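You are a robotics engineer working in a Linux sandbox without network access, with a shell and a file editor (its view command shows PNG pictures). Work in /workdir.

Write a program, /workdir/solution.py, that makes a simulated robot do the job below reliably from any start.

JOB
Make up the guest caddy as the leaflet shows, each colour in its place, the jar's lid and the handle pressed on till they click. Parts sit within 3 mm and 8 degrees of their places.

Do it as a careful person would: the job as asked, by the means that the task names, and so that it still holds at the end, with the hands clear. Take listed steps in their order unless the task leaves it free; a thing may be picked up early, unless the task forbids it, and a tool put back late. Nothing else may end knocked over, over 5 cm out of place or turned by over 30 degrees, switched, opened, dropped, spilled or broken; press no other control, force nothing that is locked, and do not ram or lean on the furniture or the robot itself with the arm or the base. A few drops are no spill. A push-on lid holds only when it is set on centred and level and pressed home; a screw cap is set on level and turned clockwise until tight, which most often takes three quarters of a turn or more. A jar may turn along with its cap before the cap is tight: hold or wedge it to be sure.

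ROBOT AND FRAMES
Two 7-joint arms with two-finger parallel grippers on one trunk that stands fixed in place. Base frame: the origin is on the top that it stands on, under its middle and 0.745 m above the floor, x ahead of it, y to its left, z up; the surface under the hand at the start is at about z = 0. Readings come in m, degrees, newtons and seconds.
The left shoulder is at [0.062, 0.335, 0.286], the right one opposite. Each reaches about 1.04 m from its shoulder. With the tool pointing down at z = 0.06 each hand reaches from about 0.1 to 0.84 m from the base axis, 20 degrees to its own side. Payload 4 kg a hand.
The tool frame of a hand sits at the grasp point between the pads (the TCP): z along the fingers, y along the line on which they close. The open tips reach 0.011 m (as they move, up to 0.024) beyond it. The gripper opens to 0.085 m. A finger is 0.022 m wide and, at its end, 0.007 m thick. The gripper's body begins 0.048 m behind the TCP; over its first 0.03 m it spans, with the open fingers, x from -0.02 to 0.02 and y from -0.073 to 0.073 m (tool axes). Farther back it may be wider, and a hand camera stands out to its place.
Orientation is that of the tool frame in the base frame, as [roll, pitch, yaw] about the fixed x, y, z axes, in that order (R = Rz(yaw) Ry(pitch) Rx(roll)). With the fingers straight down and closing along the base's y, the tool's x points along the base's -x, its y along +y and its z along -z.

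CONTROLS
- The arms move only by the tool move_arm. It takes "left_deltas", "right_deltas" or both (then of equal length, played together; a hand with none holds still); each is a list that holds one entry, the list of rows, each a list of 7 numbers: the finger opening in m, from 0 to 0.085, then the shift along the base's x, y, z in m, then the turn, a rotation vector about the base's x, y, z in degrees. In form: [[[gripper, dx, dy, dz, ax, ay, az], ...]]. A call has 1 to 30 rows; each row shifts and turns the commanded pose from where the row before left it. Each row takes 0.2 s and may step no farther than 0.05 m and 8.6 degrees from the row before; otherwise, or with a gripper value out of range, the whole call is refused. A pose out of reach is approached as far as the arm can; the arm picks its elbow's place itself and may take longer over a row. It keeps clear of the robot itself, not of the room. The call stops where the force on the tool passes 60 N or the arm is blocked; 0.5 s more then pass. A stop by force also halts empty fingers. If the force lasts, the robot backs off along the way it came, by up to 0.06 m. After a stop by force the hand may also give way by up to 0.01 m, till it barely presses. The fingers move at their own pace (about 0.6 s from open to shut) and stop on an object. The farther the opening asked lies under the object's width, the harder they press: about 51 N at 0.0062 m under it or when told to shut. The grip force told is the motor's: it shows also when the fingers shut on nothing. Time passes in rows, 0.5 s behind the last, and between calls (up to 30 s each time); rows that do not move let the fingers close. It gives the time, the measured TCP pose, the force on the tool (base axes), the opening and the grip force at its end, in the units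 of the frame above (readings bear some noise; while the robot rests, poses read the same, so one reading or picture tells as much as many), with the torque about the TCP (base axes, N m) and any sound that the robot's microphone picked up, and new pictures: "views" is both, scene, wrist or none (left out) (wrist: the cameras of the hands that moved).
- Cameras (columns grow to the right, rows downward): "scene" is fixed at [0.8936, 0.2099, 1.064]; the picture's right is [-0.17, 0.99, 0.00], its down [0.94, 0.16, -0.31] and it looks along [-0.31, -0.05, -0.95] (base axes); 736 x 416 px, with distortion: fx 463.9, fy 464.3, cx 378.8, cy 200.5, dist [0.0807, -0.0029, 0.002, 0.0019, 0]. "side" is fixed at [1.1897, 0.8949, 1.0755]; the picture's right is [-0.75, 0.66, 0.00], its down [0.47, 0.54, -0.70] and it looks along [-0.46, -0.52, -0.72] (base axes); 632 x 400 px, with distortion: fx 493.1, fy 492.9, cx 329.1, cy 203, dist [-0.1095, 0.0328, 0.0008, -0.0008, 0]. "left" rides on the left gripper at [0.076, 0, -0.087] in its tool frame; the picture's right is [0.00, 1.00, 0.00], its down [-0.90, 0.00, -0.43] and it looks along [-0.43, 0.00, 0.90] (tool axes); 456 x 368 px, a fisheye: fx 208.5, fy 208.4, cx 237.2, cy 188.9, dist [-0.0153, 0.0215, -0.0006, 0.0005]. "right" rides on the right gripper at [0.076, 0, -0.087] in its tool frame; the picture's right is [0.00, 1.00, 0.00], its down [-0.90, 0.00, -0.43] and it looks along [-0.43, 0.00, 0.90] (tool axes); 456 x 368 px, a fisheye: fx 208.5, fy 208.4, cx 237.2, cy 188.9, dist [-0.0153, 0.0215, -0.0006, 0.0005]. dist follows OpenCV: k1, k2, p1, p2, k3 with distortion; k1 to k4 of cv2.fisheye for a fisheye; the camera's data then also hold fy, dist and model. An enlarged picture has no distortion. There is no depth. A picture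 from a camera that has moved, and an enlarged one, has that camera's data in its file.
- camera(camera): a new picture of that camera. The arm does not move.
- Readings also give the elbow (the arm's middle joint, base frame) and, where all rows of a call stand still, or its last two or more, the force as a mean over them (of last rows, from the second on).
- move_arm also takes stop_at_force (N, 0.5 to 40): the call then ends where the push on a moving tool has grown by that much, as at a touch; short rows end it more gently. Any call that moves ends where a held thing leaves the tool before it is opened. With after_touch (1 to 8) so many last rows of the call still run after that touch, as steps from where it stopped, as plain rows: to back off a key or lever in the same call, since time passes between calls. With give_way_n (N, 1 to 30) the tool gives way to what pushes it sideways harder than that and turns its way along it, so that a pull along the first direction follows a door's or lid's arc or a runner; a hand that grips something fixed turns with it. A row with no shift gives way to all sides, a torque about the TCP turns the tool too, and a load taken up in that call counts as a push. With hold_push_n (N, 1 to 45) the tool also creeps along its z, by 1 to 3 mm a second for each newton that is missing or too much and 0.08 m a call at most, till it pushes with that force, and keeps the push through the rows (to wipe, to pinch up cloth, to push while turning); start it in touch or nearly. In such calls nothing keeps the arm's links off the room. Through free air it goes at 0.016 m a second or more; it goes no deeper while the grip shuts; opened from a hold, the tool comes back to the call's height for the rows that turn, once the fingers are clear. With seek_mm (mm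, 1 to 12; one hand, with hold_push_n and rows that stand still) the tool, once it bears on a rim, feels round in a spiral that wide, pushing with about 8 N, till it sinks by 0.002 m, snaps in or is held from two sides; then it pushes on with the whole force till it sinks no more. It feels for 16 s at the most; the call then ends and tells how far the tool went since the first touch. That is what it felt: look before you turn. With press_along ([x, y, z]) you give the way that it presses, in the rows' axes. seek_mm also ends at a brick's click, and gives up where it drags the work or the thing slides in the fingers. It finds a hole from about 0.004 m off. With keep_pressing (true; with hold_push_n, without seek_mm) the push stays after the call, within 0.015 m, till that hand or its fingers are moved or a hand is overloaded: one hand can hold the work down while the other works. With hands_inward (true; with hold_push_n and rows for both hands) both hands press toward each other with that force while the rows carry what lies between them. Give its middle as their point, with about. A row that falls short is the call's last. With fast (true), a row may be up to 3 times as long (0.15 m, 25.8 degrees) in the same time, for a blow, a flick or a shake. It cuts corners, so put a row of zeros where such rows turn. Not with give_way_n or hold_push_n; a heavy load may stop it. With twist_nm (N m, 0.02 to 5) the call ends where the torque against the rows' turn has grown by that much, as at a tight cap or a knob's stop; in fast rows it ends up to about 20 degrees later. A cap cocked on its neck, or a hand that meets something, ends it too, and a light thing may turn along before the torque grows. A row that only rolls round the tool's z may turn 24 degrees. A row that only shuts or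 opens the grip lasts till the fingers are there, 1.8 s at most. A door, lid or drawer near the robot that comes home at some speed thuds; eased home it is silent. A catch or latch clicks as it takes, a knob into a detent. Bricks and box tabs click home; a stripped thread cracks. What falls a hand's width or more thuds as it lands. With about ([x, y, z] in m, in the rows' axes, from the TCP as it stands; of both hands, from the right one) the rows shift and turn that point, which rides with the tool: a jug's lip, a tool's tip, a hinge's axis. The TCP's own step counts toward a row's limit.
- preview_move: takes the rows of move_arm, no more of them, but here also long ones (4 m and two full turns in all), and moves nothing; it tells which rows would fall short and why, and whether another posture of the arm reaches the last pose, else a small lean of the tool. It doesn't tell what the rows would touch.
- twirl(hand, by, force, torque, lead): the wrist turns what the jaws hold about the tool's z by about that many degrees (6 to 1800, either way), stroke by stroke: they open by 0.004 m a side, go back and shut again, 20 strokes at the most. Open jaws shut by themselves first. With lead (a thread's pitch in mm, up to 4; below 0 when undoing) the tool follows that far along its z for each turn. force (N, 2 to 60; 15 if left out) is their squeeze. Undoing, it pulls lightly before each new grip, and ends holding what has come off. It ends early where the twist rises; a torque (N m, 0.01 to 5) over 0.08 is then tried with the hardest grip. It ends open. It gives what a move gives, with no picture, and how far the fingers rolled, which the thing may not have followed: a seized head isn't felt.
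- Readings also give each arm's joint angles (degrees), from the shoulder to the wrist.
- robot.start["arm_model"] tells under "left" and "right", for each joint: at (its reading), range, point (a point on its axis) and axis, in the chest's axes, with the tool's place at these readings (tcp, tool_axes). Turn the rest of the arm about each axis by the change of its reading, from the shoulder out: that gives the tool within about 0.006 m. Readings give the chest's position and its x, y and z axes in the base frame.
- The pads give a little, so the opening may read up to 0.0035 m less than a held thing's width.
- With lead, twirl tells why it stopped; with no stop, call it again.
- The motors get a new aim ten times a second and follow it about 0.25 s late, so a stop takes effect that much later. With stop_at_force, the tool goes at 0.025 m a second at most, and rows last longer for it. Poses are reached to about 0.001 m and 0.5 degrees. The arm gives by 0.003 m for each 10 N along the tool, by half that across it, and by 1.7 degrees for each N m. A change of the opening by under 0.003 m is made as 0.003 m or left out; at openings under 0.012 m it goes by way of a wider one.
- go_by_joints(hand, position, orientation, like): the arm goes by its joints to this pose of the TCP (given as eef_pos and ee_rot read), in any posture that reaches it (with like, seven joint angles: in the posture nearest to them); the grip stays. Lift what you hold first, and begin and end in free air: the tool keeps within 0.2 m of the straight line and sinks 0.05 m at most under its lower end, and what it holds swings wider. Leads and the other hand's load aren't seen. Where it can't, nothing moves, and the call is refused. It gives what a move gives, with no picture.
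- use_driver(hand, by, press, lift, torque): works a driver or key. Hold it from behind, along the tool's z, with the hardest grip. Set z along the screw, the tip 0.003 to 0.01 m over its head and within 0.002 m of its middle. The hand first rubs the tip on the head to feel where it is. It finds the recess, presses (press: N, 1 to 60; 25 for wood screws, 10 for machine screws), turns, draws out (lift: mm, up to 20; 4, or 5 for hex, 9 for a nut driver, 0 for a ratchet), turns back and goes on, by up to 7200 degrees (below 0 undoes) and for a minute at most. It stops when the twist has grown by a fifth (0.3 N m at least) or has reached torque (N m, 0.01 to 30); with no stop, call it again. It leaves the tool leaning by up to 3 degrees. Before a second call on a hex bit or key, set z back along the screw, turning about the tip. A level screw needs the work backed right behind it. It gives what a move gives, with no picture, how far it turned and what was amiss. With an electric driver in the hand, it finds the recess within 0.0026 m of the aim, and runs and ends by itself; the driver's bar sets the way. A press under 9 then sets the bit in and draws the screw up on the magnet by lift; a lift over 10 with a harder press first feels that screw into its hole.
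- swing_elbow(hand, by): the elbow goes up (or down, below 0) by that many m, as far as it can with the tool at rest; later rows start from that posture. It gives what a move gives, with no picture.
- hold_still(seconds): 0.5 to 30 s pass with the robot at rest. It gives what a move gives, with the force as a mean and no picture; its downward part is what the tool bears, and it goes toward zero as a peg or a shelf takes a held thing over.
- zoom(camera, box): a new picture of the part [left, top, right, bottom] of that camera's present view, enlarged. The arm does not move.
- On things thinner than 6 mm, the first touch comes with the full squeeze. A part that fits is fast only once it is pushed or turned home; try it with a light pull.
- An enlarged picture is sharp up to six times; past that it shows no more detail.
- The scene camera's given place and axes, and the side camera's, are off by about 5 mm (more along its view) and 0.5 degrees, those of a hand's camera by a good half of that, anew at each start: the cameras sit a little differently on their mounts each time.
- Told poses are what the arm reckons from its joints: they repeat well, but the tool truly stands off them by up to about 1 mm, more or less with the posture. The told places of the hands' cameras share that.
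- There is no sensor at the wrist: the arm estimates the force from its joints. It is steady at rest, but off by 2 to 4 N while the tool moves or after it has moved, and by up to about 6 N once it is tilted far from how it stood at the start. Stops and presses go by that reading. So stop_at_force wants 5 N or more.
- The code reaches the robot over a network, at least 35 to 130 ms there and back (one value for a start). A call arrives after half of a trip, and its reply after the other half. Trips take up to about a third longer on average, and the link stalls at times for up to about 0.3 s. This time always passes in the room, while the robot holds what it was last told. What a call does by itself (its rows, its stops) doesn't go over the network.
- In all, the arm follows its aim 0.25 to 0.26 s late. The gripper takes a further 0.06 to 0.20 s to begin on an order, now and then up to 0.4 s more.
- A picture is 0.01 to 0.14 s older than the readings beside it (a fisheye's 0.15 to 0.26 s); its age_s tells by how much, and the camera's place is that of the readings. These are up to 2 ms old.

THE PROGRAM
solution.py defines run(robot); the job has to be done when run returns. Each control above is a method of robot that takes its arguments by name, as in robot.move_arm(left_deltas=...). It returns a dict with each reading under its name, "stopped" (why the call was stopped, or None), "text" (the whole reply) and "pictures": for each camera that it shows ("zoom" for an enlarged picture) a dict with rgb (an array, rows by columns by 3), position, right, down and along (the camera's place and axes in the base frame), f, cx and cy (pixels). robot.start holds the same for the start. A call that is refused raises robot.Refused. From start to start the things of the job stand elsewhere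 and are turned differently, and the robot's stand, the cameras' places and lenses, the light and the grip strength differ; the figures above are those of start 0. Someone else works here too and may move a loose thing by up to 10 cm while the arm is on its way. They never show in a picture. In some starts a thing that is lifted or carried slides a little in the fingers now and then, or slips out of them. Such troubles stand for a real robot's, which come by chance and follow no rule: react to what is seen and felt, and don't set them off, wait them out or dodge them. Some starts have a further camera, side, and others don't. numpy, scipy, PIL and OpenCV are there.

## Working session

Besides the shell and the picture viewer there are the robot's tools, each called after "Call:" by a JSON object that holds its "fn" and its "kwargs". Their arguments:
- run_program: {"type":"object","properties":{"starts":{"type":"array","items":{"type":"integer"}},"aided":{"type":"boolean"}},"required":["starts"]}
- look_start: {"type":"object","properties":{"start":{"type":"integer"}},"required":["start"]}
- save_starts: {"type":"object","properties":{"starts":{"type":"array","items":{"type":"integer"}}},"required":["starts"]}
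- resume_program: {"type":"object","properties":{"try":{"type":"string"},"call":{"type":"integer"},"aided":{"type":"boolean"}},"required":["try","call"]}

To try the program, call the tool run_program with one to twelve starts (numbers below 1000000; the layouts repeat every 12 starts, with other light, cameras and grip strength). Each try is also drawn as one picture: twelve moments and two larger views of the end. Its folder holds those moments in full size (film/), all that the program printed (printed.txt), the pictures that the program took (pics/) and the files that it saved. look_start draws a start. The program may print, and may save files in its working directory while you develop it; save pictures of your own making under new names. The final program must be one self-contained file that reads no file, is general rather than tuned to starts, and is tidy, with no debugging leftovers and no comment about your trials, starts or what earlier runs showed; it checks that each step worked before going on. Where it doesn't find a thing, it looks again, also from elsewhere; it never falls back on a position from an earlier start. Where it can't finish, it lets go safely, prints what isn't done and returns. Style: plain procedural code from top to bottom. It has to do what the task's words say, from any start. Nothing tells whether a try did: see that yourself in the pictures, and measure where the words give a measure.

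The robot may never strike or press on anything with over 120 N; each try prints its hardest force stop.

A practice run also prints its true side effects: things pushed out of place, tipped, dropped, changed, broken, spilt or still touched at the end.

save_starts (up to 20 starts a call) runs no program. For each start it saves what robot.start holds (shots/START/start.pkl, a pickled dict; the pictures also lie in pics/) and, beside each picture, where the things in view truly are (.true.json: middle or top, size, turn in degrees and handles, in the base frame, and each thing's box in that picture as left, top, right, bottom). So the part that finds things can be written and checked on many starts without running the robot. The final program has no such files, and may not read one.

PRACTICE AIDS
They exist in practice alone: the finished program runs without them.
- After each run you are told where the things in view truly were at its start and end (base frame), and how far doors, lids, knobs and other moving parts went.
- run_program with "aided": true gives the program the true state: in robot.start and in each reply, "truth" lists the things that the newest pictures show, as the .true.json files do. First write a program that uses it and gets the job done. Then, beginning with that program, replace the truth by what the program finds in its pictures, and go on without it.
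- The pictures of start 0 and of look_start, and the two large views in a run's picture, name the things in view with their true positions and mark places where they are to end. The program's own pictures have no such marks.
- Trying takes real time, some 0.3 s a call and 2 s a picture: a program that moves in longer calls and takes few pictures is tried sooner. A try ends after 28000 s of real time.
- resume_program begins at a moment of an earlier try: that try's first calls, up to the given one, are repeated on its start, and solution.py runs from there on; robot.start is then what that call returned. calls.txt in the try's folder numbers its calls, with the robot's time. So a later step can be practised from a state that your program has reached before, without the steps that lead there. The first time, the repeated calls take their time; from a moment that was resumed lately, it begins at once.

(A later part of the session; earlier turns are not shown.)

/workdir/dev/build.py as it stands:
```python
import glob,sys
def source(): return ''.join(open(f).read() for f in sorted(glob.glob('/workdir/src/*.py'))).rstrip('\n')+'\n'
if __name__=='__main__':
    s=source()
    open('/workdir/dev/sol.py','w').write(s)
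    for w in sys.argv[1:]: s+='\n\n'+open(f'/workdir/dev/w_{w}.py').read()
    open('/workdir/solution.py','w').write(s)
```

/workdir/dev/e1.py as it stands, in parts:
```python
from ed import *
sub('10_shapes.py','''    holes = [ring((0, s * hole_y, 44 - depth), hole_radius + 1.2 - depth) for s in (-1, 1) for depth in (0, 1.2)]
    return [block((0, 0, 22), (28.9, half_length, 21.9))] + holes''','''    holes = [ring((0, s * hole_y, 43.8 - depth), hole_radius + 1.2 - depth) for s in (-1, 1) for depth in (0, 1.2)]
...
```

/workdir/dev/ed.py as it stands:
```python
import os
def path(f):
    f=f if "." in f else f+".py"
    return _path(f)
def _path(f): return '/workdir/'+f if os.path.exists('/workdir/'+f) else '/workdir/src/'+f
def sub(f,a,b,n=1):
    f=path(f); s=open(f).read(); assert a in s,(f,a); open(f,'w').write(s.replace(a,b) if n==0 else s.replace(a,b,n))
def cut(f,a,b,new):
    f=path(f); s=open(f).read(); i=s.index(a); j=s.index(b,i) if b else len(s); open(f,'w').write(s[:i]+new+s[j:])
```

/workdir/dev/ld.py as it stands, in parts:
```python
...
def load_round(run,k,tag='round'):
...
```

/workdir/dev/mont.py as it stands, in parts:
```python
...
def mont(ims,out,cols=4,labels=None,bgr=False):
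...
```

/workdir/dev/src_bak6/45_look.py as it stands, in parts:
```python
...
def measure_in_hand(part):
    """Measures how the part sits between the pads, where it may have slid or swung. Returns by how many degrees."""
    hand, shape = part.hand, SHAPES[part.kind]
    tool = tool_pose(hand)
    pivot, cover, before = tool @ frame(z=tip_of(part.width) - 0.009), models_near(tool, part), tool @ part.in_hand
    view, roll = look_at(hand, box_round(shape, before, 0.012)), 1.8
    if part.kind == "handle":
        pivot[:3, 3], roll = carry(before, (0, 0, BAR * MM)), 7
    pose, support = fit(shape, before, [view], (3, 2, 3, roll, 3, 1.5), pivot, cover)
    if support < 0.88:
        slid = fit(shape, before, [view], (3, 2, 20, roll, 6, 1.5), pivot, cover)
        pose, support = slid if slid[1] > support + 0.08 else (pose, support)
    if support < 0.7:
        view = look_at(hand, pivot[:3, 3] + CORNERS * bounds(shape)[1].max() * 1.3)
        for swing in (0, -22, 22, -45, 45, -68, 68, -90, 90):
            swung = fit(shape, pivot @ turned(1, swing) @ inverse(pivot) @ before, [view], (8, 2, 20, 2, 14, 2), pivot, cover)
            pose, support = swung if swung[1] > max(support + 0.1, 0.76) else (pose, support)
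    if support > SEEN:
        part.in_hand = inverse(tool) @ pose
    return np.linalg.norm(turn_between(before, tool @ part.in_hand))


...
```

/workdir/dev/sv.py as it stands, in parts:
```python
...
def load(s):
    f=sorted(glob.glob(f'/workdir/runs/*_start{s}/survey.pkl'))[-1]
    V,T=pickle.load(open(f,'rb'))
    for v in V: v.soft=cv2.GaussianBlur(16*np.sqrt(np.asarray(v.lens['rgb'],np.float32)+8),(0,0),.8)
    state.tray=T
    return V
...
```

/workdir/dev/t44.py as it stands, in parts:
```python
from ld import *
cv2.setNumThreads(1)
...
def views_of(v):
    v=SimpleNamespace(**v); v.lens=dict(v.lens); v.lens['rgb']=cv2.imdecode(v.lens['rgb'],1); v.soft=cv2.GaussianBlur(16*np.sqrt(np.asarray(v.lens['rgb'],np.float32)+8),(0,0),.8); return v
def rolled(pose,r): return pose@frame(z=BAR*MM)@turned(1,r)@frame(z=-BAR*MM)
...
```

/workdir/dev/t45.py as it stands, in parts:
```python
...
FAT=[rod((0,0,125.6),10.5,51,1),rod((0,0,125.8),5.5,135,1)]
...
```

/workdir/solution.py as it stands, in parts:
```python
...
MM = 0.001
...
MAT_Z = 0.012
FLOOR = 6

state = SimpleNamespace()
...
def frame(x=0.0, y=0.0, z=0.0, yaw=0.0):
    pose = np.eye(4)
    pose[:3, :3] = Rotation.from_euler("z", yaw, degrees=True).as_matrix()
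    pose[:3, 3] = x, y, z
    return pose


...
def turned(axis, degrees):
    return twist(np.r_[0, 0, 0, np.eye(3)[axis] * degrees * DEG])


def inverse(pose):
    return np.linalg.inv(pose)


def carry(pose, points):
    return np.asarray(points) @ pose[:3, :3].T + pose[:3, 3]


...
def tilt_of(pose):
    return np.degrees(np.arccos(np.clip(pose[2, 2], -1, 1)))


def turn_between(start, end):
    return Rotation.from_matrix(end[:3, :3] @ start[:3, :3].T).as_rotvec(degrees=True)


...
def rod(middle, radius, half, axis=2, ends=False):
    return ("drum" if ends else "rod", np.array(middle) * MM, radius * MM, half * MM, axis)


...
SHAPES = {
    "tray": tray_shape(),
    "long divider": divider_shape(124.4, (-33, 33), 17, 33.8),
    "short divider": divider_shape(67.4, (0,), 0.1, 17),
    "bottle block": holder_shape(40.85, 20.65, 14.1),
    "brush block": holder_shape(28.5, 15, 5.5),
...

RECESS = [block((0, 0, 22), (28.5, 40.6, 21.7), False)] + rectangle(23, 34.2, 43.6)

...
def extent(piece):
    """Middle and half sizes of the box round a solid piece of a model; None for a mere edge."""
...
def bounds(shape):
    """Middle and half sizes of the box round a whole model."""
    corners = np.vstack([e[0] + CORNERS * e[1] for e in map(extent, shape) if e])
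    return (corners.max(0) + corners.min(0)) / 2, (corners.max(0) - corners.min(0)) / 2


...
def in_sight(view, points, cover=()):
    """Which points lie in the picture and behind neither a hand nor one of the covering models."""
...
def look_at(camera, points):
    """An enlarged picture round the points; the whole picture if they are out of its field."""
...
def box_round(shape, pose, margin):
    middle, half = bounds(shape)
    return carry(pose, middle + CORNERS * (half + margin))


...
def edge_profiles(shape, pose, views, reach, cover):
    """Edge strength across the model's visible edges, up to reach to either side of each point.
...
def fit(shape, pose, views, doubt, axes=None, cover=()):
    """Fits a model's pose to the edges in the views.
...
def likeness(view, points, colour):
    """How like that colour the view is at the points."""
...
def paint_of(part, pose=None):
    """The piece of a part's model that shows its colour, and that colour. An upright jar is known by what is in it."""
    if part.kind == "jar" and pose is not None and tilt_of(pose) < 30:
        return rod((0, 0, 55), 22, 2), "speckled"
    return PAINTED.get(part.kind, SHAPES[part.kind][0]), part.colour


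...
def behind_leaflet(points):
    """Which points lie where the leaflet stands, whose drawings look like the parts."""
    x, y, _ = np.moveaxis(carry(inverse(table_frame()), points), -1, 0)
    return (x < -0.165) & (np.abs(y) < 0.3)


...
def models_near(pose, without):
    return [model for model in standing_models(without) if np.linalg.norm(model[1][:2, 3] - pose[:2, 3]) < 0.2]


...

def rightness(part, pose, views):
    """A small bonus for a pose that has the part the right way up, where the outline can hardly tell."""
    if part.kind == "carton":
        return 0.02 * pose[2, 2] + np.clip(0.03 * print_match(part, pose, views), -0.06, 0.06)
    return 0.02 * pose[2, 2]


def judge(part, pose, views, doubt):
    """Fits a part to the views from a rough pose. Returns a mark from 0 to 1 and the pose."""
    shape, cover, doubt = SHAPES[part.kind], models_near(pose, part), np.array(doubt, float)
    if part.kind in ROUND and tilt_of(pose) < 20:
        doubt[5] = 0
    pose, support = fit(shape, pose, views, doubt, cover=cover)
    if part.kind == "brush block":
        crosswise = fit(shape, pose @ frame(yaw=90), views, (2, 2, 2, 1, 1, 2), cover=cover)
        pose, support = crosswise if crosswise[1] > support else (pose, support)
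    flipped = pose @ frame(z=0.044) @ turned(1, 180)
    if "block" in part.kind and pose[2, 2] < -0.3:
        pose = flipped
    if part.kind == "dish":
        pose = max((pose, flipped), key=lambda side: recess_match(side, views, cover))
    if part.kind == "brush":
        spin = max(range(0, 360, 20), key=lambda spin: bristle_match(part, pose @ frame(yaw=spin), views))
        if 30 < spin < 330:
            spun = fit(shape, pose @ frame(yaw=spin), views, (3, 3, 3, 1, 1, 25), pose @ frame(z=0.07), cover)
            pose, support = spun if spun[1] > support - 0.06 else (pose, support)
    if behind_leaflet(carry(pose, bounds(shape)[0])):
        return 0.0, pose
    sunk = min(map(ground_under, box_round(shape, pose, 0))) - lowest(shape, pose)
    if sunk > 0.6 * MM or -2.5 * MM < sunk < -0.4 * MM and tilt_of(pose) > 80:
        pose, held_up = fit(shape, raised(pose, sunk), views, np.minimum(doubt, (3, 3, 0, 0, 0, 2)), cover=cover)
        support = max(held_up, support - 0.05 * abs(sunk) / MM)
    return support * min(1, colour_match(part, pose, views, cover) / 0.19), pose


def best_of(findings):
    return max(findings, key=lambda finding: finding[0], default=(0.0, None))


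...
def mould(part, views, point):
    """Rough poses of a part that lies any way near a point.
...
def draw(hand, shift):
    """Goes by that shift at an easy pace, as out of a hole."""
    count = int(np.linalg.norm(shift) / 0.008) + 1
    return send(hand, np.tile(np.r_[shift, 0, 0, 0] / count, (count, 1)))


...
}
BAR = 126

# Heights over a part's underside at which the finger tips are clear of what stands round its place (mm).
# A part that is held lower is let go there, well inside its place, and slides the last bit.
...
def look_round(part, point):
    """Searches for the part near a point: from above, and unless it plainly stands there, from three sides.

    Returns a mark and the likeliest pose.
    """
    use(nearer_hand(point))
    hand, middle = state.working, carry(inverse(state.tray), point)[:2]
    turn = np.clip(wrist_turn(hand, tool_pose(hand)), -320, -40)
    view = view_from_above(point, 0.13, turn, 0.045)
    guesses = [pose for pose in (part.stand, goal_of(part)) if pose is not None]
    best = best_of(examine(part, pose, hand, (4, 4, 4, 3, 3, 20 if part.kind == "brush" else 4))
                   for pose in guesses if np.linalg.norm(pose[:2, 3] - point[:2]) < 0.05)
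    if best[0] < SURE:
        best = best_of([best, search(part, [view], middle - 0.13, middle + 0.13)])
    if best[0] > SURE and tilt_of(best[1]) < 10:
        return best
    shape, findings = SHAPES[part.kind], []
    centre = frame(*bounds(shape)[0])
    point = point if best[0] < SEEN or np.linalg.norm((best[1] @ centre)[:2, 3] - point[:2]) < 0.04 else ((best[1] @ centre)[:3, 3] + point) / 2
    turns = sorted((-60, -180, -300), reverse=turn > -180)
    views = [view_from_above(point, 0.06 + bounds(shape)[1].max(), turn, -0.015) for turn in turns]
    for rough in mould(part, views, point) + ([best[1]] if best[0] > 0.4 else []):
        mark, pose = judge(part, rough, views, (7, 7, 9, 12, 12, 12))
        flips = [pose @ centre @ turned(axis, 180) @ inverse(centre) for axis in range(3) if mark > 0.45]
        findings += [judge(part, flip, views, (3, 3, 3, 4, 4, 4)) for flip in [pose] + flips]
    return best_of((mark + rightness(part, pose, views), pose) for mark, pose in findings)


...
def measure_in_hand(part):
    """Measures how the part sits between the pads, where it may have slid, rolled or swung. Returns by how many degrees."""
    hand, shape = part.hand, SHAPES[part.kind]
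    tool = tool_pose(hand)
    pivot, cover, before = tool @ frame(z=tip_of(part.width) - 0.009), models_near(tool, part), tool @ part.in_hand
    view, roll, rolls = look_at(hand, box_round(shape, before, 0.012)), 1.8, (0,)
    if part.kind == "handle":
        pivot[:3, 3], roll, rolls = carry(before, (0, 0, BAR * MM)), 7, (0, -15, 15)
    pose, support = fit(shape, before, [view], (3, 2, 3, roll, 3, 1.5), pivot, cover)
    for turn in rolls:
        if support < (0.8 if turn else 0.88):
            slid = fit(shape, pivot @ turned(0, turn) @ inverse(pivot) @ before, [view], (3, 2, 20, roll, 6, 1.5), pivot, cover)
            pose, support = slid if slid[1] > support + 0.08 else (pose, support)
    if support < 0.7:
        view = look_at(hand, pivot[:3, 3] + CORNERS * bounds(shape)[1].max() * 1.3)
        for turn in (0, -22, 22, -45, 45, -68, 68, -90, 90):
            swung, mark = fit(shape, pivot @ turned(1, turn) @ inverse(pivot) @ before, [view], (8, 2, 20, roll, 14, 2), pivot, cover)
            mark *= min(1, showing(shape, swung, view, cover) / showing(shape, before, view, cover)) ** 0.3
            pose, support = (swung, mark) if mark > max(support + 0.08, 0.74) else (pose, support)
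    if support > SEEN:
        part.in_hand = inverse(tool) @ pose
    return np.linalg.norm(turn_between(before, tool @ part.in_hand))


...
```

View /workdir/dev/a.png

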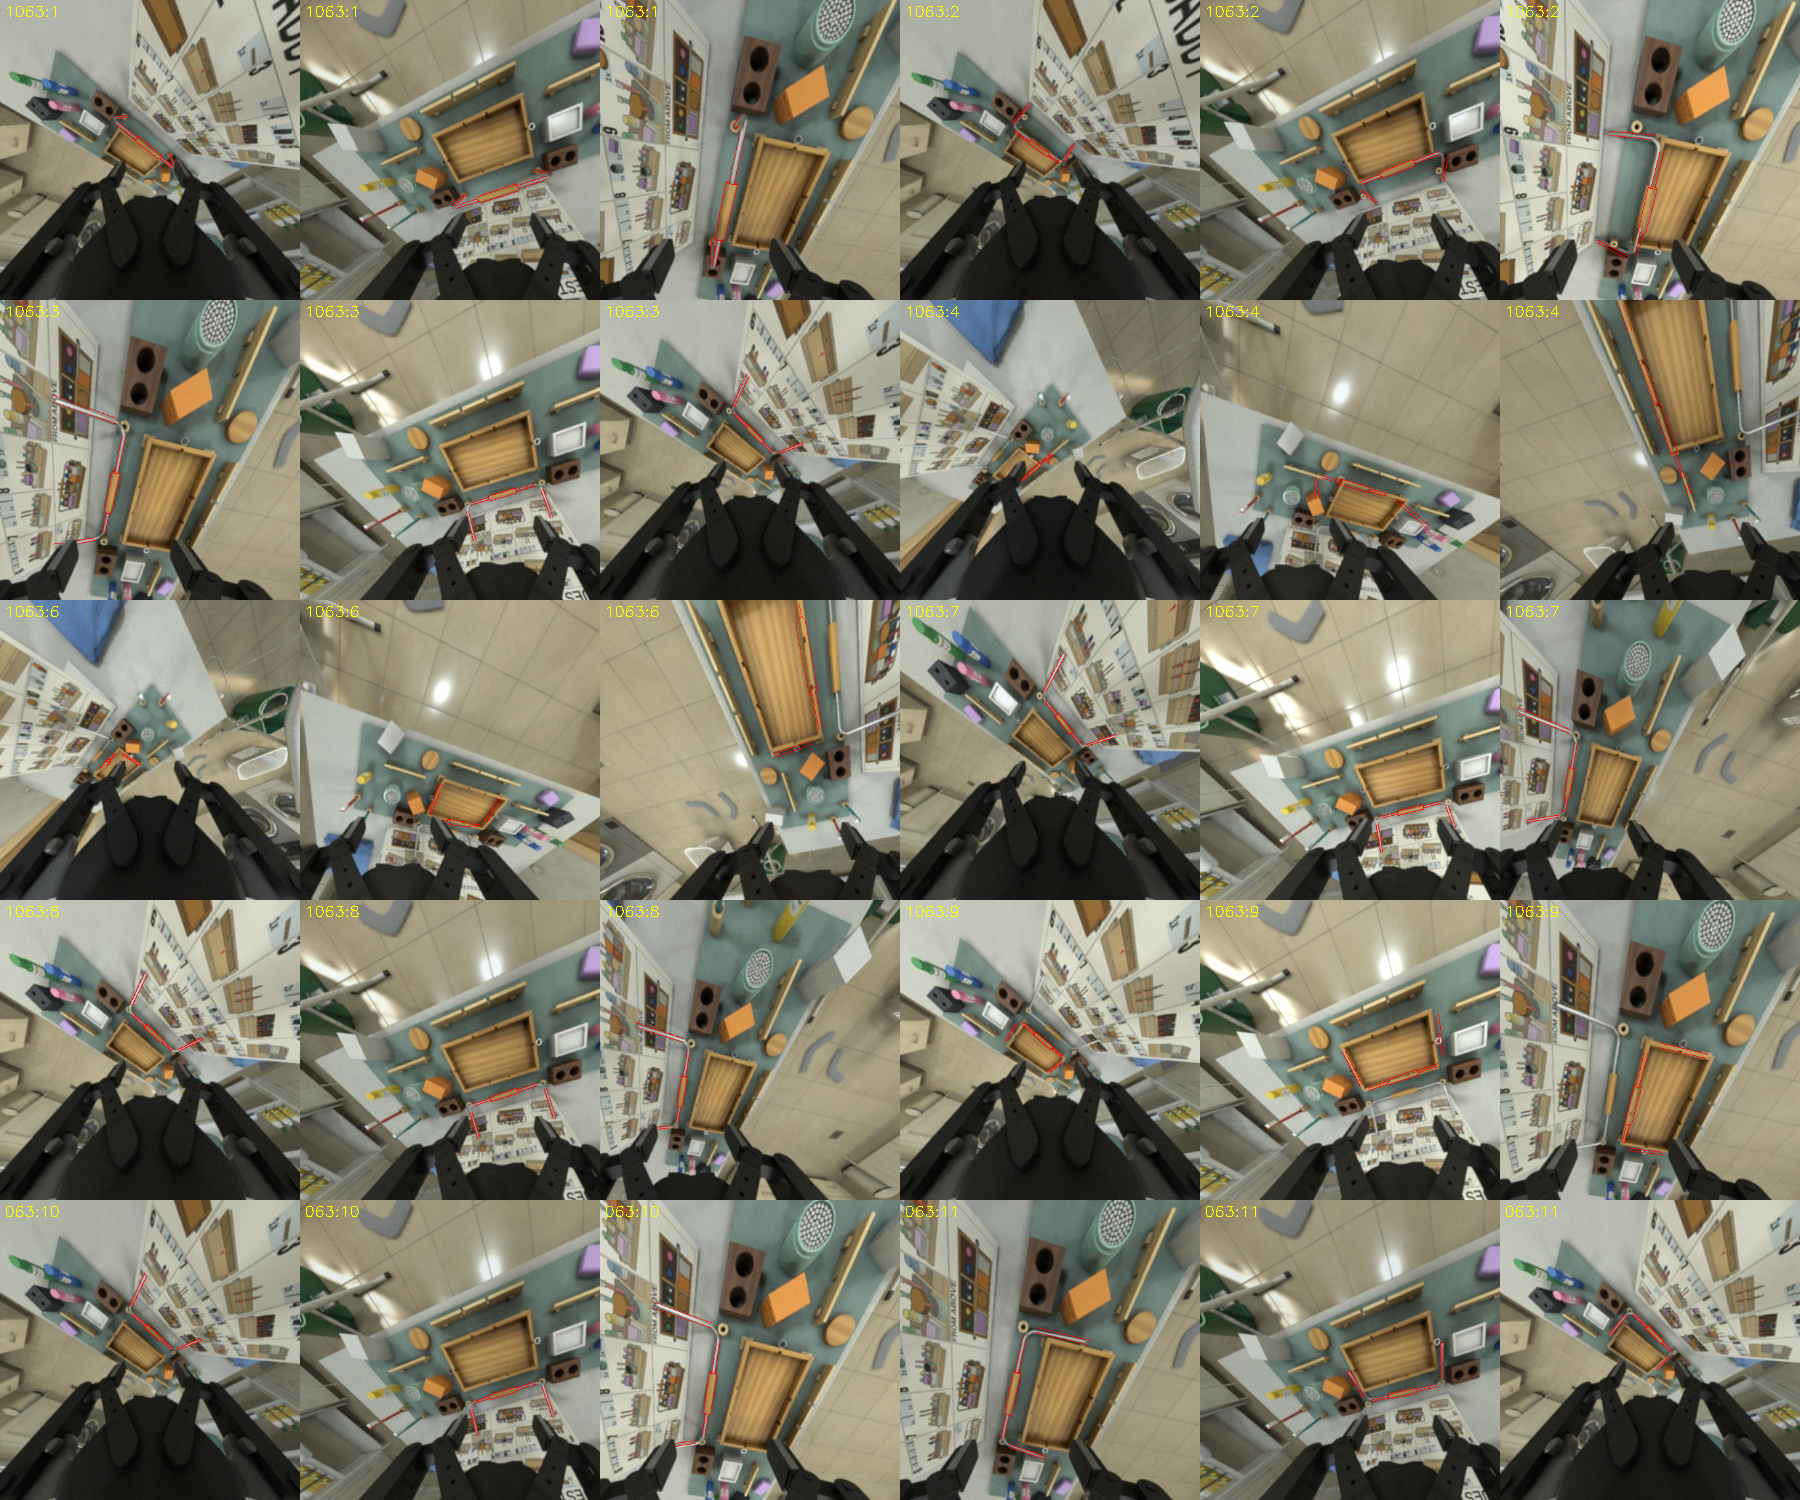

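```bash
cd /workdir/dev && python3 - <<'EOF'
from ed import *
sub('25_find','''behind_leaflet(carry(pose, bounds(shape)[0])):
        return 0.0, pose''','''behind_leaflet(carry(pose, extent(paint_of(part)[0])[0])):
        return 0.0, pose''')
EOF
python3 build.py log >/dev/null; cp final_047.py ../solution.py; cat > t46.py <<'EOF'
from t45 import *
def shown(pose,views,cover):
    p=edge_profiles(LEGS,pose,views,1.4*MM,[(FAT,pose),*cover])
    return (p[2].max(1)/(p[2].max(1)+10)-.35).sum() if p else 0
def wood(T,views,cover,c):
    pts=carry(T,[(0,s*y*MM,.1258) for s in(-1,1) for y in range(55,120,2)])
    f=np.concatenate([likeness(v,pts[None],c)[0][in_sight(v,pts,cover)] for v in views]); return f.mean() if len(f) else -1
ims=[];lab=[]
for a in sys.argv[1:]:
    run,k=a.split(':'); part,views,(point,best)=load_round(run,int(k)); F=[]
    for rough in mould(part, views, point) + ([best[1]] if best[0] > 0.4 else []):
        m,T=judge(part, rough, views, (7, 7, 9, 12, 12, 12)); cover=models_near(T,part)
        T1=max((rolled(T,r) for r in np.arange(-180,180,2)),key=lambda p:shown(p,views,cover))
        m2,T2=judge(part,T1,views,(3,3,3,4,4,4))
        w=wood(T2,views,cover,'bamboo'); F.append((m2-.5*w,T2))
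        print(a,f'{m:.2f} {m2:.2f} legs {shown(T2,views,cover):5.1f} wood {w:.2f} {wood(T2,views,cover,"pine"):.2f} bar',(carry(inverse(state.tray)@T2,(0,0,.126))/MM).round(),'tilt',round(tilt_of(T2)),flush=True)
    m,T=best_of(F)
    ims+=[cv2.resize(dbg.draw(sol,v,[(H,T)],1),(260,260)) for v in views[1:]]; lab+=[a[-7:]+f' {m:.2f}']*2
mont(ims,sys.argv[0]+os.environ['O']+'.png',6,lab)
EOF
sed -i 's/^from ld import \*/from ld import *\nimport os/' t44.py
(O=a timeout 570 python3 t46.py 050_start1063:{1,2,3,4,6,7,8,9,10} > o1.txt 2>&1 &  O=b timeout 570 python3 t46.py 050_start1063:{11,13,15} 029_start1010:3 029_start1014:6 029_start1015:3 034_start1019:5 034_start1020:22 034_start1025:13 041_start1039:2 048_start72:4  > o2.txt 2>&1; wait); cat o1.txt o2.txt | awk '$3>0.45 || NF<5' | cut -c1-110
```

```text
050_start1063:1 0.49 0.51 legs  53.5 wood 0.65 0.20 bar [-68. -19.  49.] tilt 90
050_start1063:1 0.63 0.61 legs  59.1 wood 0.88 0.28 bar [-69. -14.  29.] tilt 86
050_start1063:1 0.54 0.51 legs  43.3 wood 0.50 0.17 bar [-67. -19.  40.] tilt 106
050_start1063:1 0.53 0.53 legs  56.2 wood 0.65 0.29 bar [-68. -21.  33.] tilt 107
050_start1063:1 0.56 0.56 legs  42.8 wood 0.62 0.22 bar [-67.  -8.  43.] tilt 98
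050_start1063:1 0.82 0.83 legs  68.5 wood 0.00 0.00 bar [-118.    0.  127.] tilt 3
050_start1063:2 0.79 0.65 legs  70.9 wood 0.28 0.22 bar [-69. -13.  63.] tilt 58
050_start1063:2 0.68 0.60 legs  68.5 wood 0.32 0.19 bar [-69. -12.  66.] tilt 57
050_start1063:2 0.73 0.59 legs  64.4 wood 0.33 0.18 bar [-69. -11.  68.] tilt 56
050_start1063:2 0.71 0.68 legs  70.4 wood 0.02 0.06 bar [-71. -14.  53.] tilt 63
050_start1063:2 0.73 0.75 legs  75.1 wood 0.01 0.05 bar [-71. -13.  50.] tilt 63
050_start1063:2 0.58 0.62 legs  33.5 wood 0.21 0.14 bar [-97. -33. 130.] tilt 5
050_start1063:3 0.48 0.57 legs  48.2 wood 0.71 0.23 bar [-63. -14.  35.] tilt 90
050_start1063:3 0.60 0.61 legs  56.4 wood 0.70 0.25 bar [-70.  11.  48.] tilt 96
050_start1063:3 0.55 0.56 legs  48.3 wood 0.80 0.34 bar [-68. -12.  39.] tilt 95
050_start1063:3 0.62 0.61 legs  60.7 wood 0.59 0.31 bar [-68. -24.  52.] tilt 94
050_start1063:3 0.63 0.61 legs  53.4 wood 0.71 0.28 bar [-65.  13.  37.] tilt 98
050_start1063:3 0.68 0.73 legs  68.2 wood 0.00 0.00 bar [-124.    2.   25.] tilt 121
050_start1063:4 0.57 0.59 legs  30.0 wood 0.52 0.21 bar [ 44. 125.  85.] tilt 136
050_start1063:4 0.64 0.65 legs  52.7 wood 0.64 0.17 bar [-62.  14.  48.] tilt 91
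050_start1063:4 0.67 0.67 legs  41.9 wood 0.46 0.23 bar [65. 86. 34.] tilt 164
050_start1063:4 0.56 0.52 legs  73.4 wood 0.02 0.06 bar [ 63. 274.  13.] tilt 93
050_start1063:6 0.76 0.62 legs  30.4 wood 0.67 0.17 bar [-64.   4.  47.] tilt 83
050_start1063:6 0.66 0.65 legs  51.2 wood 0.66 0.21 bar [-64.  -0.  39.] tilt 88
050_start1063:6 0.63 0.66 legs  42.9 wood 0.40 0.25 bar [ 53. 106.  79.] tilt 143
050_start1063:6 0.76 0.73 legs  44.3 wood 0.67 0.18 bar [-66. -13.  28.] tilt 88
050_start1063:6 0.67 0.67 legs  42.0 wood 0.38 0.30 bar [65. 92. 34.] tilt 164
050_start1063:6 0.53 0.49 legs  75.6 wood 0.03 0.07 bar [ 63. 274.  14.] tilt 94
050_start1063:7 0.58 0.58 legs  57.7 wood 0.58 0.33 bar [-64. -15.  48.] tilt 92
050_start1063:7 0.58 0.57 legs  56.8 wood 0.62 0.30 bar [-64. -15.  46.] tilt 91
050_start1063:7 0.56 0.61 legs  59.5 wood 0.53 0.33 bar [-65. -14.  51.] tilt 90
050_start1063:7 0.63 0.64 legs  50.6 wood 0.44 0.23 bar [48. 18. 63.] tilt 145
050_start1063:7 0.53 0.53 legs  56.6 wood 0.51 0.16 bar [-63. -21.  42.] tilt 101
050_start1063:7 0.75 0.86 legs  85.3 wood 0.00 0.01 bar [-124.    3.   16.] tilt 128
050_start1063:8 0.59 0.55 legs  42.6 wood 0.34 0.22 bar [ 41. -12.  63.] tilt 76
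050_start1063:8 0.64 0.72 legs  60.4 wood 0.73 0.29 bar [-66. -15.  31.] tilt 84
050_start1063:8 0.57 0.58 legs  55.8 wood 0.69 0.31 bar [-67.  13.  50.] tilt 92
050_start1063:8 0.52 0.53 legs  51.9 wood 0.66 0.25 bar [-69.  20.  50.] tilt 78
050_start1063:8 0.65 0.63 legs  63.8 wood 0.59 0.21 bar [-69. -17.  53.] tilt 88
050_start1063:8 0.84 0.85 legs  80.7 wood 0.00 0.00 bar [-123.    1.   28.] tilt 114
050_start1063:9 0.67 0.68 legs  60.9 wood 0.79 0.32 bar [-67. -14.  30.] tilt 88
050_start1063:9 0.59 0.60 legs  43.9 wood 0.32 0.11 bar [-11.  20. 129.] tilt 138
050_start1063:9 0.55 0.59 legs  57.5 wood 0.68 0.32 bar [-67.  13.  51.] tilt 92
050_start1063:9 0.59 0.60 legs  57.4 wood 0.78 0.36 bar [-69.  16.  40.] tilt 94
050_start1063:9 0.61 0.61 legs  65.8 wood 0.72 0.34 bar [-67. -15.  47.] tilt 169
050_start1063:9 0.67 0.77 legs  75.5 wood 0.00 0.00 bar [-124.    0.   26.] tilt 116
050_start1063:10 0.63 0.63 legs  57.8 wood 0.76 0.33 bar [-69.  12.  40.] tilt 94
050_start1063:10 0.62 0.61 legs  35.4 wood 0.49 0.12 bar [-14.  14. 132.] tilt 85
050_start1063:10 0.60 0.61 legs  55.3 wood 0.68 0.24 bar [-71.  13.  49.] tilt 95
050_start1063:10 0.60 0.60 legs  42.1 wood 0.34 0.15 bar [39. -7. 65.] tilt 84
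050_start1063:10 0.57 0.59 legs  58.7 wood 0.60 0.23 bar [-69.  12.  58.] tilt 93
050_start1063:10 0.79 0.80 legs  70.7 wood 0.00 0.00 bar [-125.    2.   19.] tilt 120
050_start1063:11 0.67 0.64 legs  77.6 wood 0.78 0.31 bar [-67. -14.  30.] tilt 85
050_start1063:11 0.60 0.59 legs  53.5 wood 0.60 0.21 bar [-69.  10.  58.] tilt 93
050_start1063:11 0.59 0.61 legs  79.1 wood 0.48 0.09 bar [48. 11. 22.] tilt 100
050_start1063:11 0.62 0.64 legs  56.3 wood 0.79 0.32 bar [-69.  13.  41.] tilt 92
050_start1063:11 0.61 0.61 legs  71.7 wood 0.54 0.12 bar [47. 11. 23.] tilt 97
050_start1063:11 0.70 0.77 legs 103.8 wood 0.00 0.00 bar [-121.    1.   29.] tilt 100
050_start1063:13 0.54 0.59 legs  34.7 wood 0.32 0.15 bar [-64. -17.  55.] tilt 148
050_start1063:13 0.55 0.62 legs  46.8 wood 0.30 0.16 bar [-60. -24.  53.] tilt 163
050_start1063:13 0.62 0.60 legs  42.1 wood 0.49 0.14 bar [ -5.  13. 101.] tilt 153
050_start1063:13 0.62 0.55 legs  40.5 wood 0.31 0.19 bar [ 50. -20.  54.] tilt 77
050_start1063:13 0.66 0.82 legs  93.7 wood 0.01 0.03 bar [-54. -54.  50.] tilt 86
050_start1063:13 0.55 0.48 legs  39.1 wood 0.15 0.06 bar [-77. -55. 131.] tilt 41
050_start1063:15 0.53 0.52 legs  22.9 wood 0.19 0.06 bar [-53. -35. 149.] tilt 10
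050_start1063:15 0.57 0.63 legs  52.2 wood 0.60 0.31 bar [-66.  12.  50.] tilt 76
050_start1063:15 0.77 0.90 legs  96.4 wood 0.00 0.02 bar [-54. -56.  44.] tilt 89
050_start1063:15 0.52 0.53 legs  36.2 wood 0.42 0.14 bar [-53. -29.  71.] tilt 166
050_start1063:15 0.56 0.61 legs  51.2 wood 0.68 0.27 bar [-65.  12.  48.] tilt 78
050_start1063:15 0.47 0.46 legs  24.7 wood 0.23 0.07 bar [-76.  33. 130.] tilt 143
029_start1014:6 0.68 0.65 legs  67.7 wood 0.01 0.02 bar [-120.   -0.  141.] tilt 7
029_start1014:6 0.87 0.86 legs  87.8 wood 0.00 0.00 bar [-118.   -1.  126.] tilt 3
029_start1014:6 0.86 0.87 legs  87.8 wood 0.00 0.00 bar [-118.   -1.  126.] tilt 3
029_start1014:6 0.71 0.85 legs  87.4 wood 0.00 0.00 bar [-118.   -1.  127.] tilt 2
029_start1014:6 0.86 0.86 legs  87.9 wood 0.00 0.00 bar [-118.   -1.  126.] tilt 3
029_start1014:6 0.87 0.86 legs  88.4 wood 0.00 0.00 bar [-118.   -1.  127.] tilt 3
029_start1015:3 0.88 0.83 legs  98.7 wood 0.00 0.01 bar [-122. -377.   10.] tilt 85
029_start1015:3 0.89 0.82 legs 102.6 wood 0.00 0.00 bar [-122. -377.   10.] tilt 81
029_start1015:3 0.89 0.86 legs  94.6 wood 0.01 0.01 bar [-124. -376.    9.] tilt 83
029_start1015:3 0.88 0.83 legs 102.6 wood 0.00 0.00 bar [-122. -377.   10.] tilt 82
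029_start1015:3 0.83 0.87 legs  96.8 wood 0.00 0.00 bar [-122. -377.   10.] tilt 87
029_start1015:3 0.56 0.85 legs  98.7 wood 0.00 0.00 bar [-122. -377.   10.] tilt 87
034_start1019:5 0.74 0.77 legs  82.1 wood 0.00 0.00 bar [-151.  -12.    9.] tilt 140
034_start1019:5 0.68 0.69 legs  69.7 wood 0.00 0.00 bar [-151.  -14.    7.] tilt 121
034_start1019:5 0.71 0.78 legs  81.3 wood 0.00 0.00 bar [-151.  -13.   10.] tilt 140
034_start1019:5 0.74 0.78 legs  82.2 wood 0.00 0.00 bar [-151.  -12.   10.] tilt 140
034_start1019:5 0.64 0.69 legs  78.5 wood 0.00 0.00 bar [-151.  -14.    7.] tilt 135
034_start1020:22 0.68 0.89 legs  80.4 wood 0.00 0.01 bar [-33.  -3. 102.] tilt 39
034_start1020:22 0.62 0.82 legs  63.2 wood 0.00 0.01 bar [-33.  -2. 100.] tilt 47
034_start1020:22 0.57 0.66 legs  30.8 wood 0.03 0.06 bar [-36.  -2. 108.] tilt 61
034_start1020:22 0.88 0.91 legs  80.8 wood 0.00 0.01 bar [-33.  -3. 102.] tilt 38
034_start1020:22 0.59 0.58 legs  50.9 wood 0.07 0.08 bar [-35. -19. 114.] tilt 33
034_start1025:13 0.86 0.86 legs  90.0 wood 0.01 0.02 bar [-159.   -1.   -0.] tilt 160
034_start1025:13 0.88 0.81 legs  90.7 wood 0.00 0.02 bar [-159.   -0.   -2.] tilt 158
034_start1025:13 0.86 0.85 legs  89.8 wood 0.00 0.02 bar [-159.   -0.   -0.] tilt 163
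034_start1025:13 0.82 0.84 legs  89.8 wood 0.00 0.01 bar [-159.    1.   -1.] tilt 159
034_start1025:13 0.86 0.83 legs  89.5 wood 0.00 0.01 bar [-159.    3.   -2.] tilt 160
034_start1025:13 0.77 0.89 legs  90.7 wood 0.00 0.01 bar [-159.    1.   -3.] tilt 151
041_start1039:2 0.88 0.88 legs  71.2 wood 0.00 0.00 bar [-118.    1.  126.] tilt 3
041_start1039:2 0.87 0.86 legs  71.4 wood 0.00 0.01 bar [-118.    1.  126.] tilt 3
041_start1039:2 0.76 0.76 legs  48.8 wood 0.00 0.00 bar [-119.    1.  137.] tilt 5
041_start1039:2 0.85 0.86 legs  72.0 wood 0.00 0.00 bar [-118.    1.  127.] tilt 3
041_start1039:2 0.82 0.86 legs  72.4 wood 0.00 0.00 bar [-118.    1.  127.] tilt 3
041_start1039:2 0.88 0.87 legs  71.2 wood 0.00 0.00 bar [-118.    1.  127.] tilt 3
048_start72:4 0.78 0.78 legs  73.2 wood 0.87 0.42 bar [-68. -13.  27.] tilt 89
048_start72:4 0.51 0.58 legs  66.9 wood 0.47 0.20 bar [-67.  15.  83.] tilt 55
048_start72:4 0.68 0.65 legs  67.1 wood 0.64 0.27 bar [-68.  13.  54.] tilt 64
048_start72:4 0.58 0.60 legs  36.8 wood 0.55 0.20 bar [-70. -19.  58.] tilt 94
048_start72:4 0.55 0.59 legs  79.2 wood 0.91 0.31 bar [-13.  19.  11.] tilt 116
048_start72:4 0.76 0.83 legs 119.3 wood 0.00 0.00 bar [-164.   17.   -3.] tilt 114
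```

```bash
cd /workdir/dev && python3 - <<'EOF'
from ed import *
sub('40_plan','''}
BAR = 126
''','''}
''')
sub('10_shapes','''FLOOR = 6
''','''FLOOR, BAR = 6, 126  # mm: the tray's floor above the mat, the handle's bar above its feet
''')
sub('10_shapes','''RECESS = ''','''LEGS = SHAPES["handle"][1::3]
ROUND_BAR = [rod((0, 0, BAR), 10.5, 51, 1), rod((0, 0, BAR), 5.5, 135, 1)]
RECESS = ''')
sub('25_find','''def rightness(part, pose, views):
    """A small bonus for a pose that has the part the right way up, where the outline can hardly tell."""
''','''def with_legs_found(pose, views, cover, rolls):
    """The handle's pose, rolled about its bar if the views show its legs much better so. They count for little in a fit."""
    def rolled(roll):
        return pose @ frame(z=BAR * MM) @ turned(1, roll) @ frame(z=-BAR * MM)

    def shown(roll):
        profiles = edge_profiles(LEGS, rolled(roll), views, 1.4 * MM, [(ROUND_BAR, pose), *cover])
        edges = profiles[2].max(1) if profiles else np.zeros(0)
        return (edges / (edges + 10) - 0.35).sum() - 5 * (roll != 0) - abs(roll) / 15

    return rolled(max(rolls, key=shown))


def rightness(part, pose, views):
    """A bonus for what the outline can hardly tell: that the part is the right way up, or the handle's rods are not wood."""
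    if part.kind == "handle":
        rods = carry(pose, [(0, side * y * MM, BAR * MM) for side in (-1, 1) for y in range(55, 120, 2)])
        return -0.5 * np.mean([likeness(view, rods[None], part.colour) * in_sight(view, rods) for view in views])
''')
sub('45_look','''        flips = [pose @ centre @ turned(axis, 180) @ inverse(centre) for axis in range(3) if mark > 0.45]
        findings += [judge(part, flip, views, (3, 3, 3, 4, 4, 4)) for flip in [pose] + flips]
''','''        tries = [pose] + [pose @ centre @ turned(axis, 180) @ inverse(centre) for axis in range(3) if mark > 0.45]
        if part.kind == "handle":
            tries = [with_legs_found(pose, views, models_near(pose, part), range(-180, 180, 2))]
        findings += [judge(part, pose, views, (3, 3, 3, 4, 4, 4)) for pose in tries]
''')
cut('45_look','''    view, roll, rolls = look_at(hand, box_round(shape, before, 0.012))''','''    if support < 0.7:
        view = look_at(hand, pivot''','''    view, roll = look_at(hand, box_round(shape, before, 0.012)), 1.8
    if part.kind == "handle":
        pivot[:3, 3], roll = carry(before, (0, 0, BAR * MM)), 7
    pose, support = fit(shape, before, [view], (3, 2, 3, roll, 3, 1.5), pivot, cover)
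    if support < 0.88:
        slid = fit(shape, before, [view], (3, 2, 20, roll, 6, 1.5), pivot, cover)
        pose, support = slid if slid[1] > support + 0.08 else (pose, support)
    if part.kind == "handle":
        rolled = with_legs_found(pose, [view], cover, range(-50, 51))
        if not np.allclose(rolled, pose):
            pose, support = fit(shape, rolled, [view], (2, 2, 8, 1.5, 3, 1), pivot, cover)
''')
EOF
python3 build.py log >/dev/null; cp final_047.py ../solution.py; cat > t47.py <<'EOF'
from t44 import *
def meas(before,v,pivot,cover):
    shape=H; roll=7
    pose, support = fit(shape, before, [v], (3, 2, 3, roll, 3, 1.5), pivot, cover)
    if support < 0.88:
        slid = fit(shape, before, [v], (3, 2, 20, roll, 6, 1.5), pivot, cover)
        pose, support = slid if slid[1] > support + 0.08 else (pose, support)
    r = with_legs_found(pose, [v], cover, range(-50, 51)); ch=not np.allclose(r, pose)
    if ch: pose, support = fit(shape, r, [v], (2, 2, 8, 1.5, 3, 1), pivot, cover)
    return pose,support,ch
D=pickle.load(open('hand_handles.pkl','rb'))[int(sys.argv[1])::2]
for d,k,s,pose,v,axes,cover,T in D:
    v=views_of(v); T0,s0,ch=meas(pose,v,axes,cover); out=[]
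    for r in (-40,-25,-15,-9,9,15,25,40):
        P,s1,c=meas(rolled(pose,r),v,axes,cover)
        e=carry(P,[(0,.1375,0),(0,-.1375,0)])-carry(T0,[(0,.1375,0),(0,-.1375,0)]); out.append(np.abs(e[:,:2]).max()/MM)
    print(f'{d:14s}{k:4d} {s:.2f} {s0:.2f} {"*" if ch else " "} roll {np.linalg.norm(turn_between(pose,T0)):4.1f}',' '.join(f'{x:4.0f}' if x>1.5 else '   .' for x in out),flush=True)
EOF
(timeout 570 python3 t47.py 0 > o1.txt 2>&1 & timeout 570 python3 t47.py 1 > o2.txt 2>&1; wait); sort o1.txt o2.txt | grep -v "^.\{25,31\}  roll.....   .    .    .    .    .    .    .    .$"
```

```text
025_start15    140 0.68 0.87   roll  1.0   84    7    9    6    7    5    8   17
025_start17    125 0.82 0.90   roll  0.4   87   37    6    5    3    4    3   84
025_start19    171 0.69 0.80   roll  0.2   81    6    3    2   18    6    6    7
025_start20    310 0.77 0.87   roll  0.5   81   61    2    .    9   10    6  120
026_start18    152 0.79 0.93 * roll  7.8    2    .    .    8    .    .    .    .
026_start20    113 0.75 0.71   roll  0.2   81    4    9    4   10    7  118  119
026_start25    138 0.72 0.85   roll  2.9    3    .    3    .    2    3    4    2
026_start26    109 0.78 0.78   roll  0.3   58    5    6    5    4    6    5    4
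027_start27    113 0.87 0.89   roll  0.5    .    .   13    .    .    .    .    .
027_start28    128 0.87 0.89   roll  0.2    .   20   10    2    .    .    .    .
028_start29    107 0.91 0.91   roll  0.2    .    .   10    .    .    .    .    7
028_start30    123 0.85 0.85   roll  0.4    2    2    .    4    2   22    .    2
028_start32    106 0.91 0.91   roll  0.6    4    .    .    .    .   11    .    2
028_start33    118 0.89 0.89   roll  0.3    2   17    9    6    .    .    .    2
028_start34    107 0.88 0.88   roll  0.3    .    .    .    .    .   10    .    .
029_start1008  168 0.86 0.86   roll  0.2    .   18    2    .    .    .    .    2
029_start1009  170 0.88 0.88   roll  0.3    2   16    6    .    .    .    .    .
029_start1011  145 0.87 0.87   roll  0.5    .   41    4    4    .    .    .    .
029_start1012  159 0.89 0.89   roll  1.9    .   39    6    .    .    3    3    5
029_start1013  118 0.89 0.89   roll  0.1    .    .   11    .    .    3    2    7
029_start1014  155 0.85 0.85   roll  0.5    2    3    2    .    .    .    2    2
029_start1015  119 0.62 0.73 * roll 11.4   16   14   10    5    5    5   85  145
029_start1016  189 0.84 0.94   roll  0.8    5    2    .    .    .    5   17    3
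034_start1018  137 0.91 0.91   roll  0.5    .   45   11    8    .    .    .    4
034_start1021  126 0.87 0.87   roll  0.8    .    .    .    .    5    9   16    .
034_start1022  162 0.81 0.90   roll  0.7    .    .    2    .    .    3   18    .
034_start1023  265 0.90 0.90   roll  0.2    .    .    7    4    .    .    .    .
034_start1024  161 0.89 0.89   roll  0.4    2    2    8    5    2    .    2    2
035_start1027  183 0.90 0.90   roll  0.4    .   42    5    4    .    .    .    2
035_start1028  239 0.89 0.89   roll  0.2    .   44    6    .    .    .    .    3
035_start1029  164 0.88 0.88   roll  0.4    .   19    6    .    .    .    .    .
035_start1030  400 0.89 0.89   roll  0.2    .   43   11   10    .    .    .    2
035_start1031  172 0.91 0.91   roll  0.6    5   13   11    .    .    .    .    .
036_start37    147 0.90 0.90   roll  0.4    .    .    .    .   10   12   16    .
036_start38    163 0.84 0.84   roll  0.2    2    .   18   14    2    .    2    .
036_start39    133 0.83 0.83   roll  0.6    3   46    8    .    .    .    4    .
036_start40    144 0.88 0.88   roll  0.6    2    .   10    .    .    .    .    .
036_start41    354 0.86 0.86   roll  0.4    .    7   11    .    3    3    .    8
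036_start42    146 0.90 0.90   roll  0.2    2    .    9    7    .    .    2    .
036_start43    141 0.85 0.85   roll  0.5    .   11    8    .    .    .    .    .
036_start44    149 0.90 0.90   roll  0.7    .   46    9    .    .    .    .    2
036_start45    199 0.88 0.88   roll  0.5    .    .   10    .    .    .    .    2
036_start46    148 0.83 0.83   roll  0.7    2   18   11    2    .    .    2    .
036_start47    132 0.89 0.89   roll  0.4    .   18    2    .    .    .    .    4
036_start48    133 0.92 0.92   roll  0.2    .    .    5    4    .    .    .    .
038_start49    131 0.91 0.91   roll  0.5    2   17   12   10    .    .    .    .
038_start50    145 0.77 0.77   roll  0.9    3   51   11    2    .    3    .    2
038_start51    137 0.82 0.82   roll  0.5    .    .    .    .    .    6    .    .
038_start52    139 0.84 0.84   roll  0.6    3    .   11    .    .    .    .    2
038_start53    134 0.86 0.86   roll  0.4    .    .   10    .    .    .    2    5
038_start54    150 0.90 0.90   roll  0.2    2    .    3    .    .    .    2    .
038_start55    139 0.83 0.95   roll  2.4    .   48   25    5    .    .    .    .
038_start56    129 0.91 0.91   roll  0.1    .   46    8    4    .    .    .    3
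038_start57    143 0.90 0.90   roll  0.4    4    .    .    .    .   22   29    2
038_start58    127 0.90 0.90   roll  0.7    3    .    .    .    2    5   41    4
038_start59    127 0.89 0.89   roll  0.3    2    .    .    2    .    7   43    2
038_start60    142 0.89 0.89   roll  0.5    .   41    6    4    .    .    .    .
041_start1033  164 0.87 0.87   roll  0.4    3   44    6    4    .    .    .    2
041_start1035  211 0.91 0.91   roll  0.4    .    .    .    .    .   17    .    .
041_start1036   66 0.90 0.90   roll  3.3    8    2    .    .   13    .    2    9
041_start1037  138 0.92 0.92   roll  0.1    2    .    7    2    3    3    3    7
041_start1039  103 0.88 0.88   roll  0.8    2    .    .    2    .   10    .    4
048_start72      5 0.86 0.86   roll  0.6    .    .    .    .    .    3    3    3
048_start72     12 0.90 0.90   roll  1.2    .    .    .    .    3    4    7    .
048_start72     19 0.85 0.97   roll  1.1    .    .    .    .    3    5   20    4
050_start1056   12 0.79 0.93   roll  0.7    .   17   10    6    .    .    .    7
050_start1058   15 0.93 0.93   roll  2.2    8    2    2    2    4    2    .    2
050_start1061   12 0.72 0.84   roll  0.3   13   12   10    9    2    4    2   61
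050_start1063    9 0.76 0.76   roll  0.7    3    .   20    8    2    3    2    2
050_start1063   13 0.79 0.83 * roll 15.7    2    8   14    .    .   71   89  122
050_start1063   20 0.81 0.81   roll  3.8   33    .    .    .    .    2    .    .
050_start1063   22 0.71 0.90   roll  0.9   72   60   26   12   23   43   57   84
050_start1063   34 0.63 0.77 * roll 32.1  148  123    4    6    .    .    8    2
```

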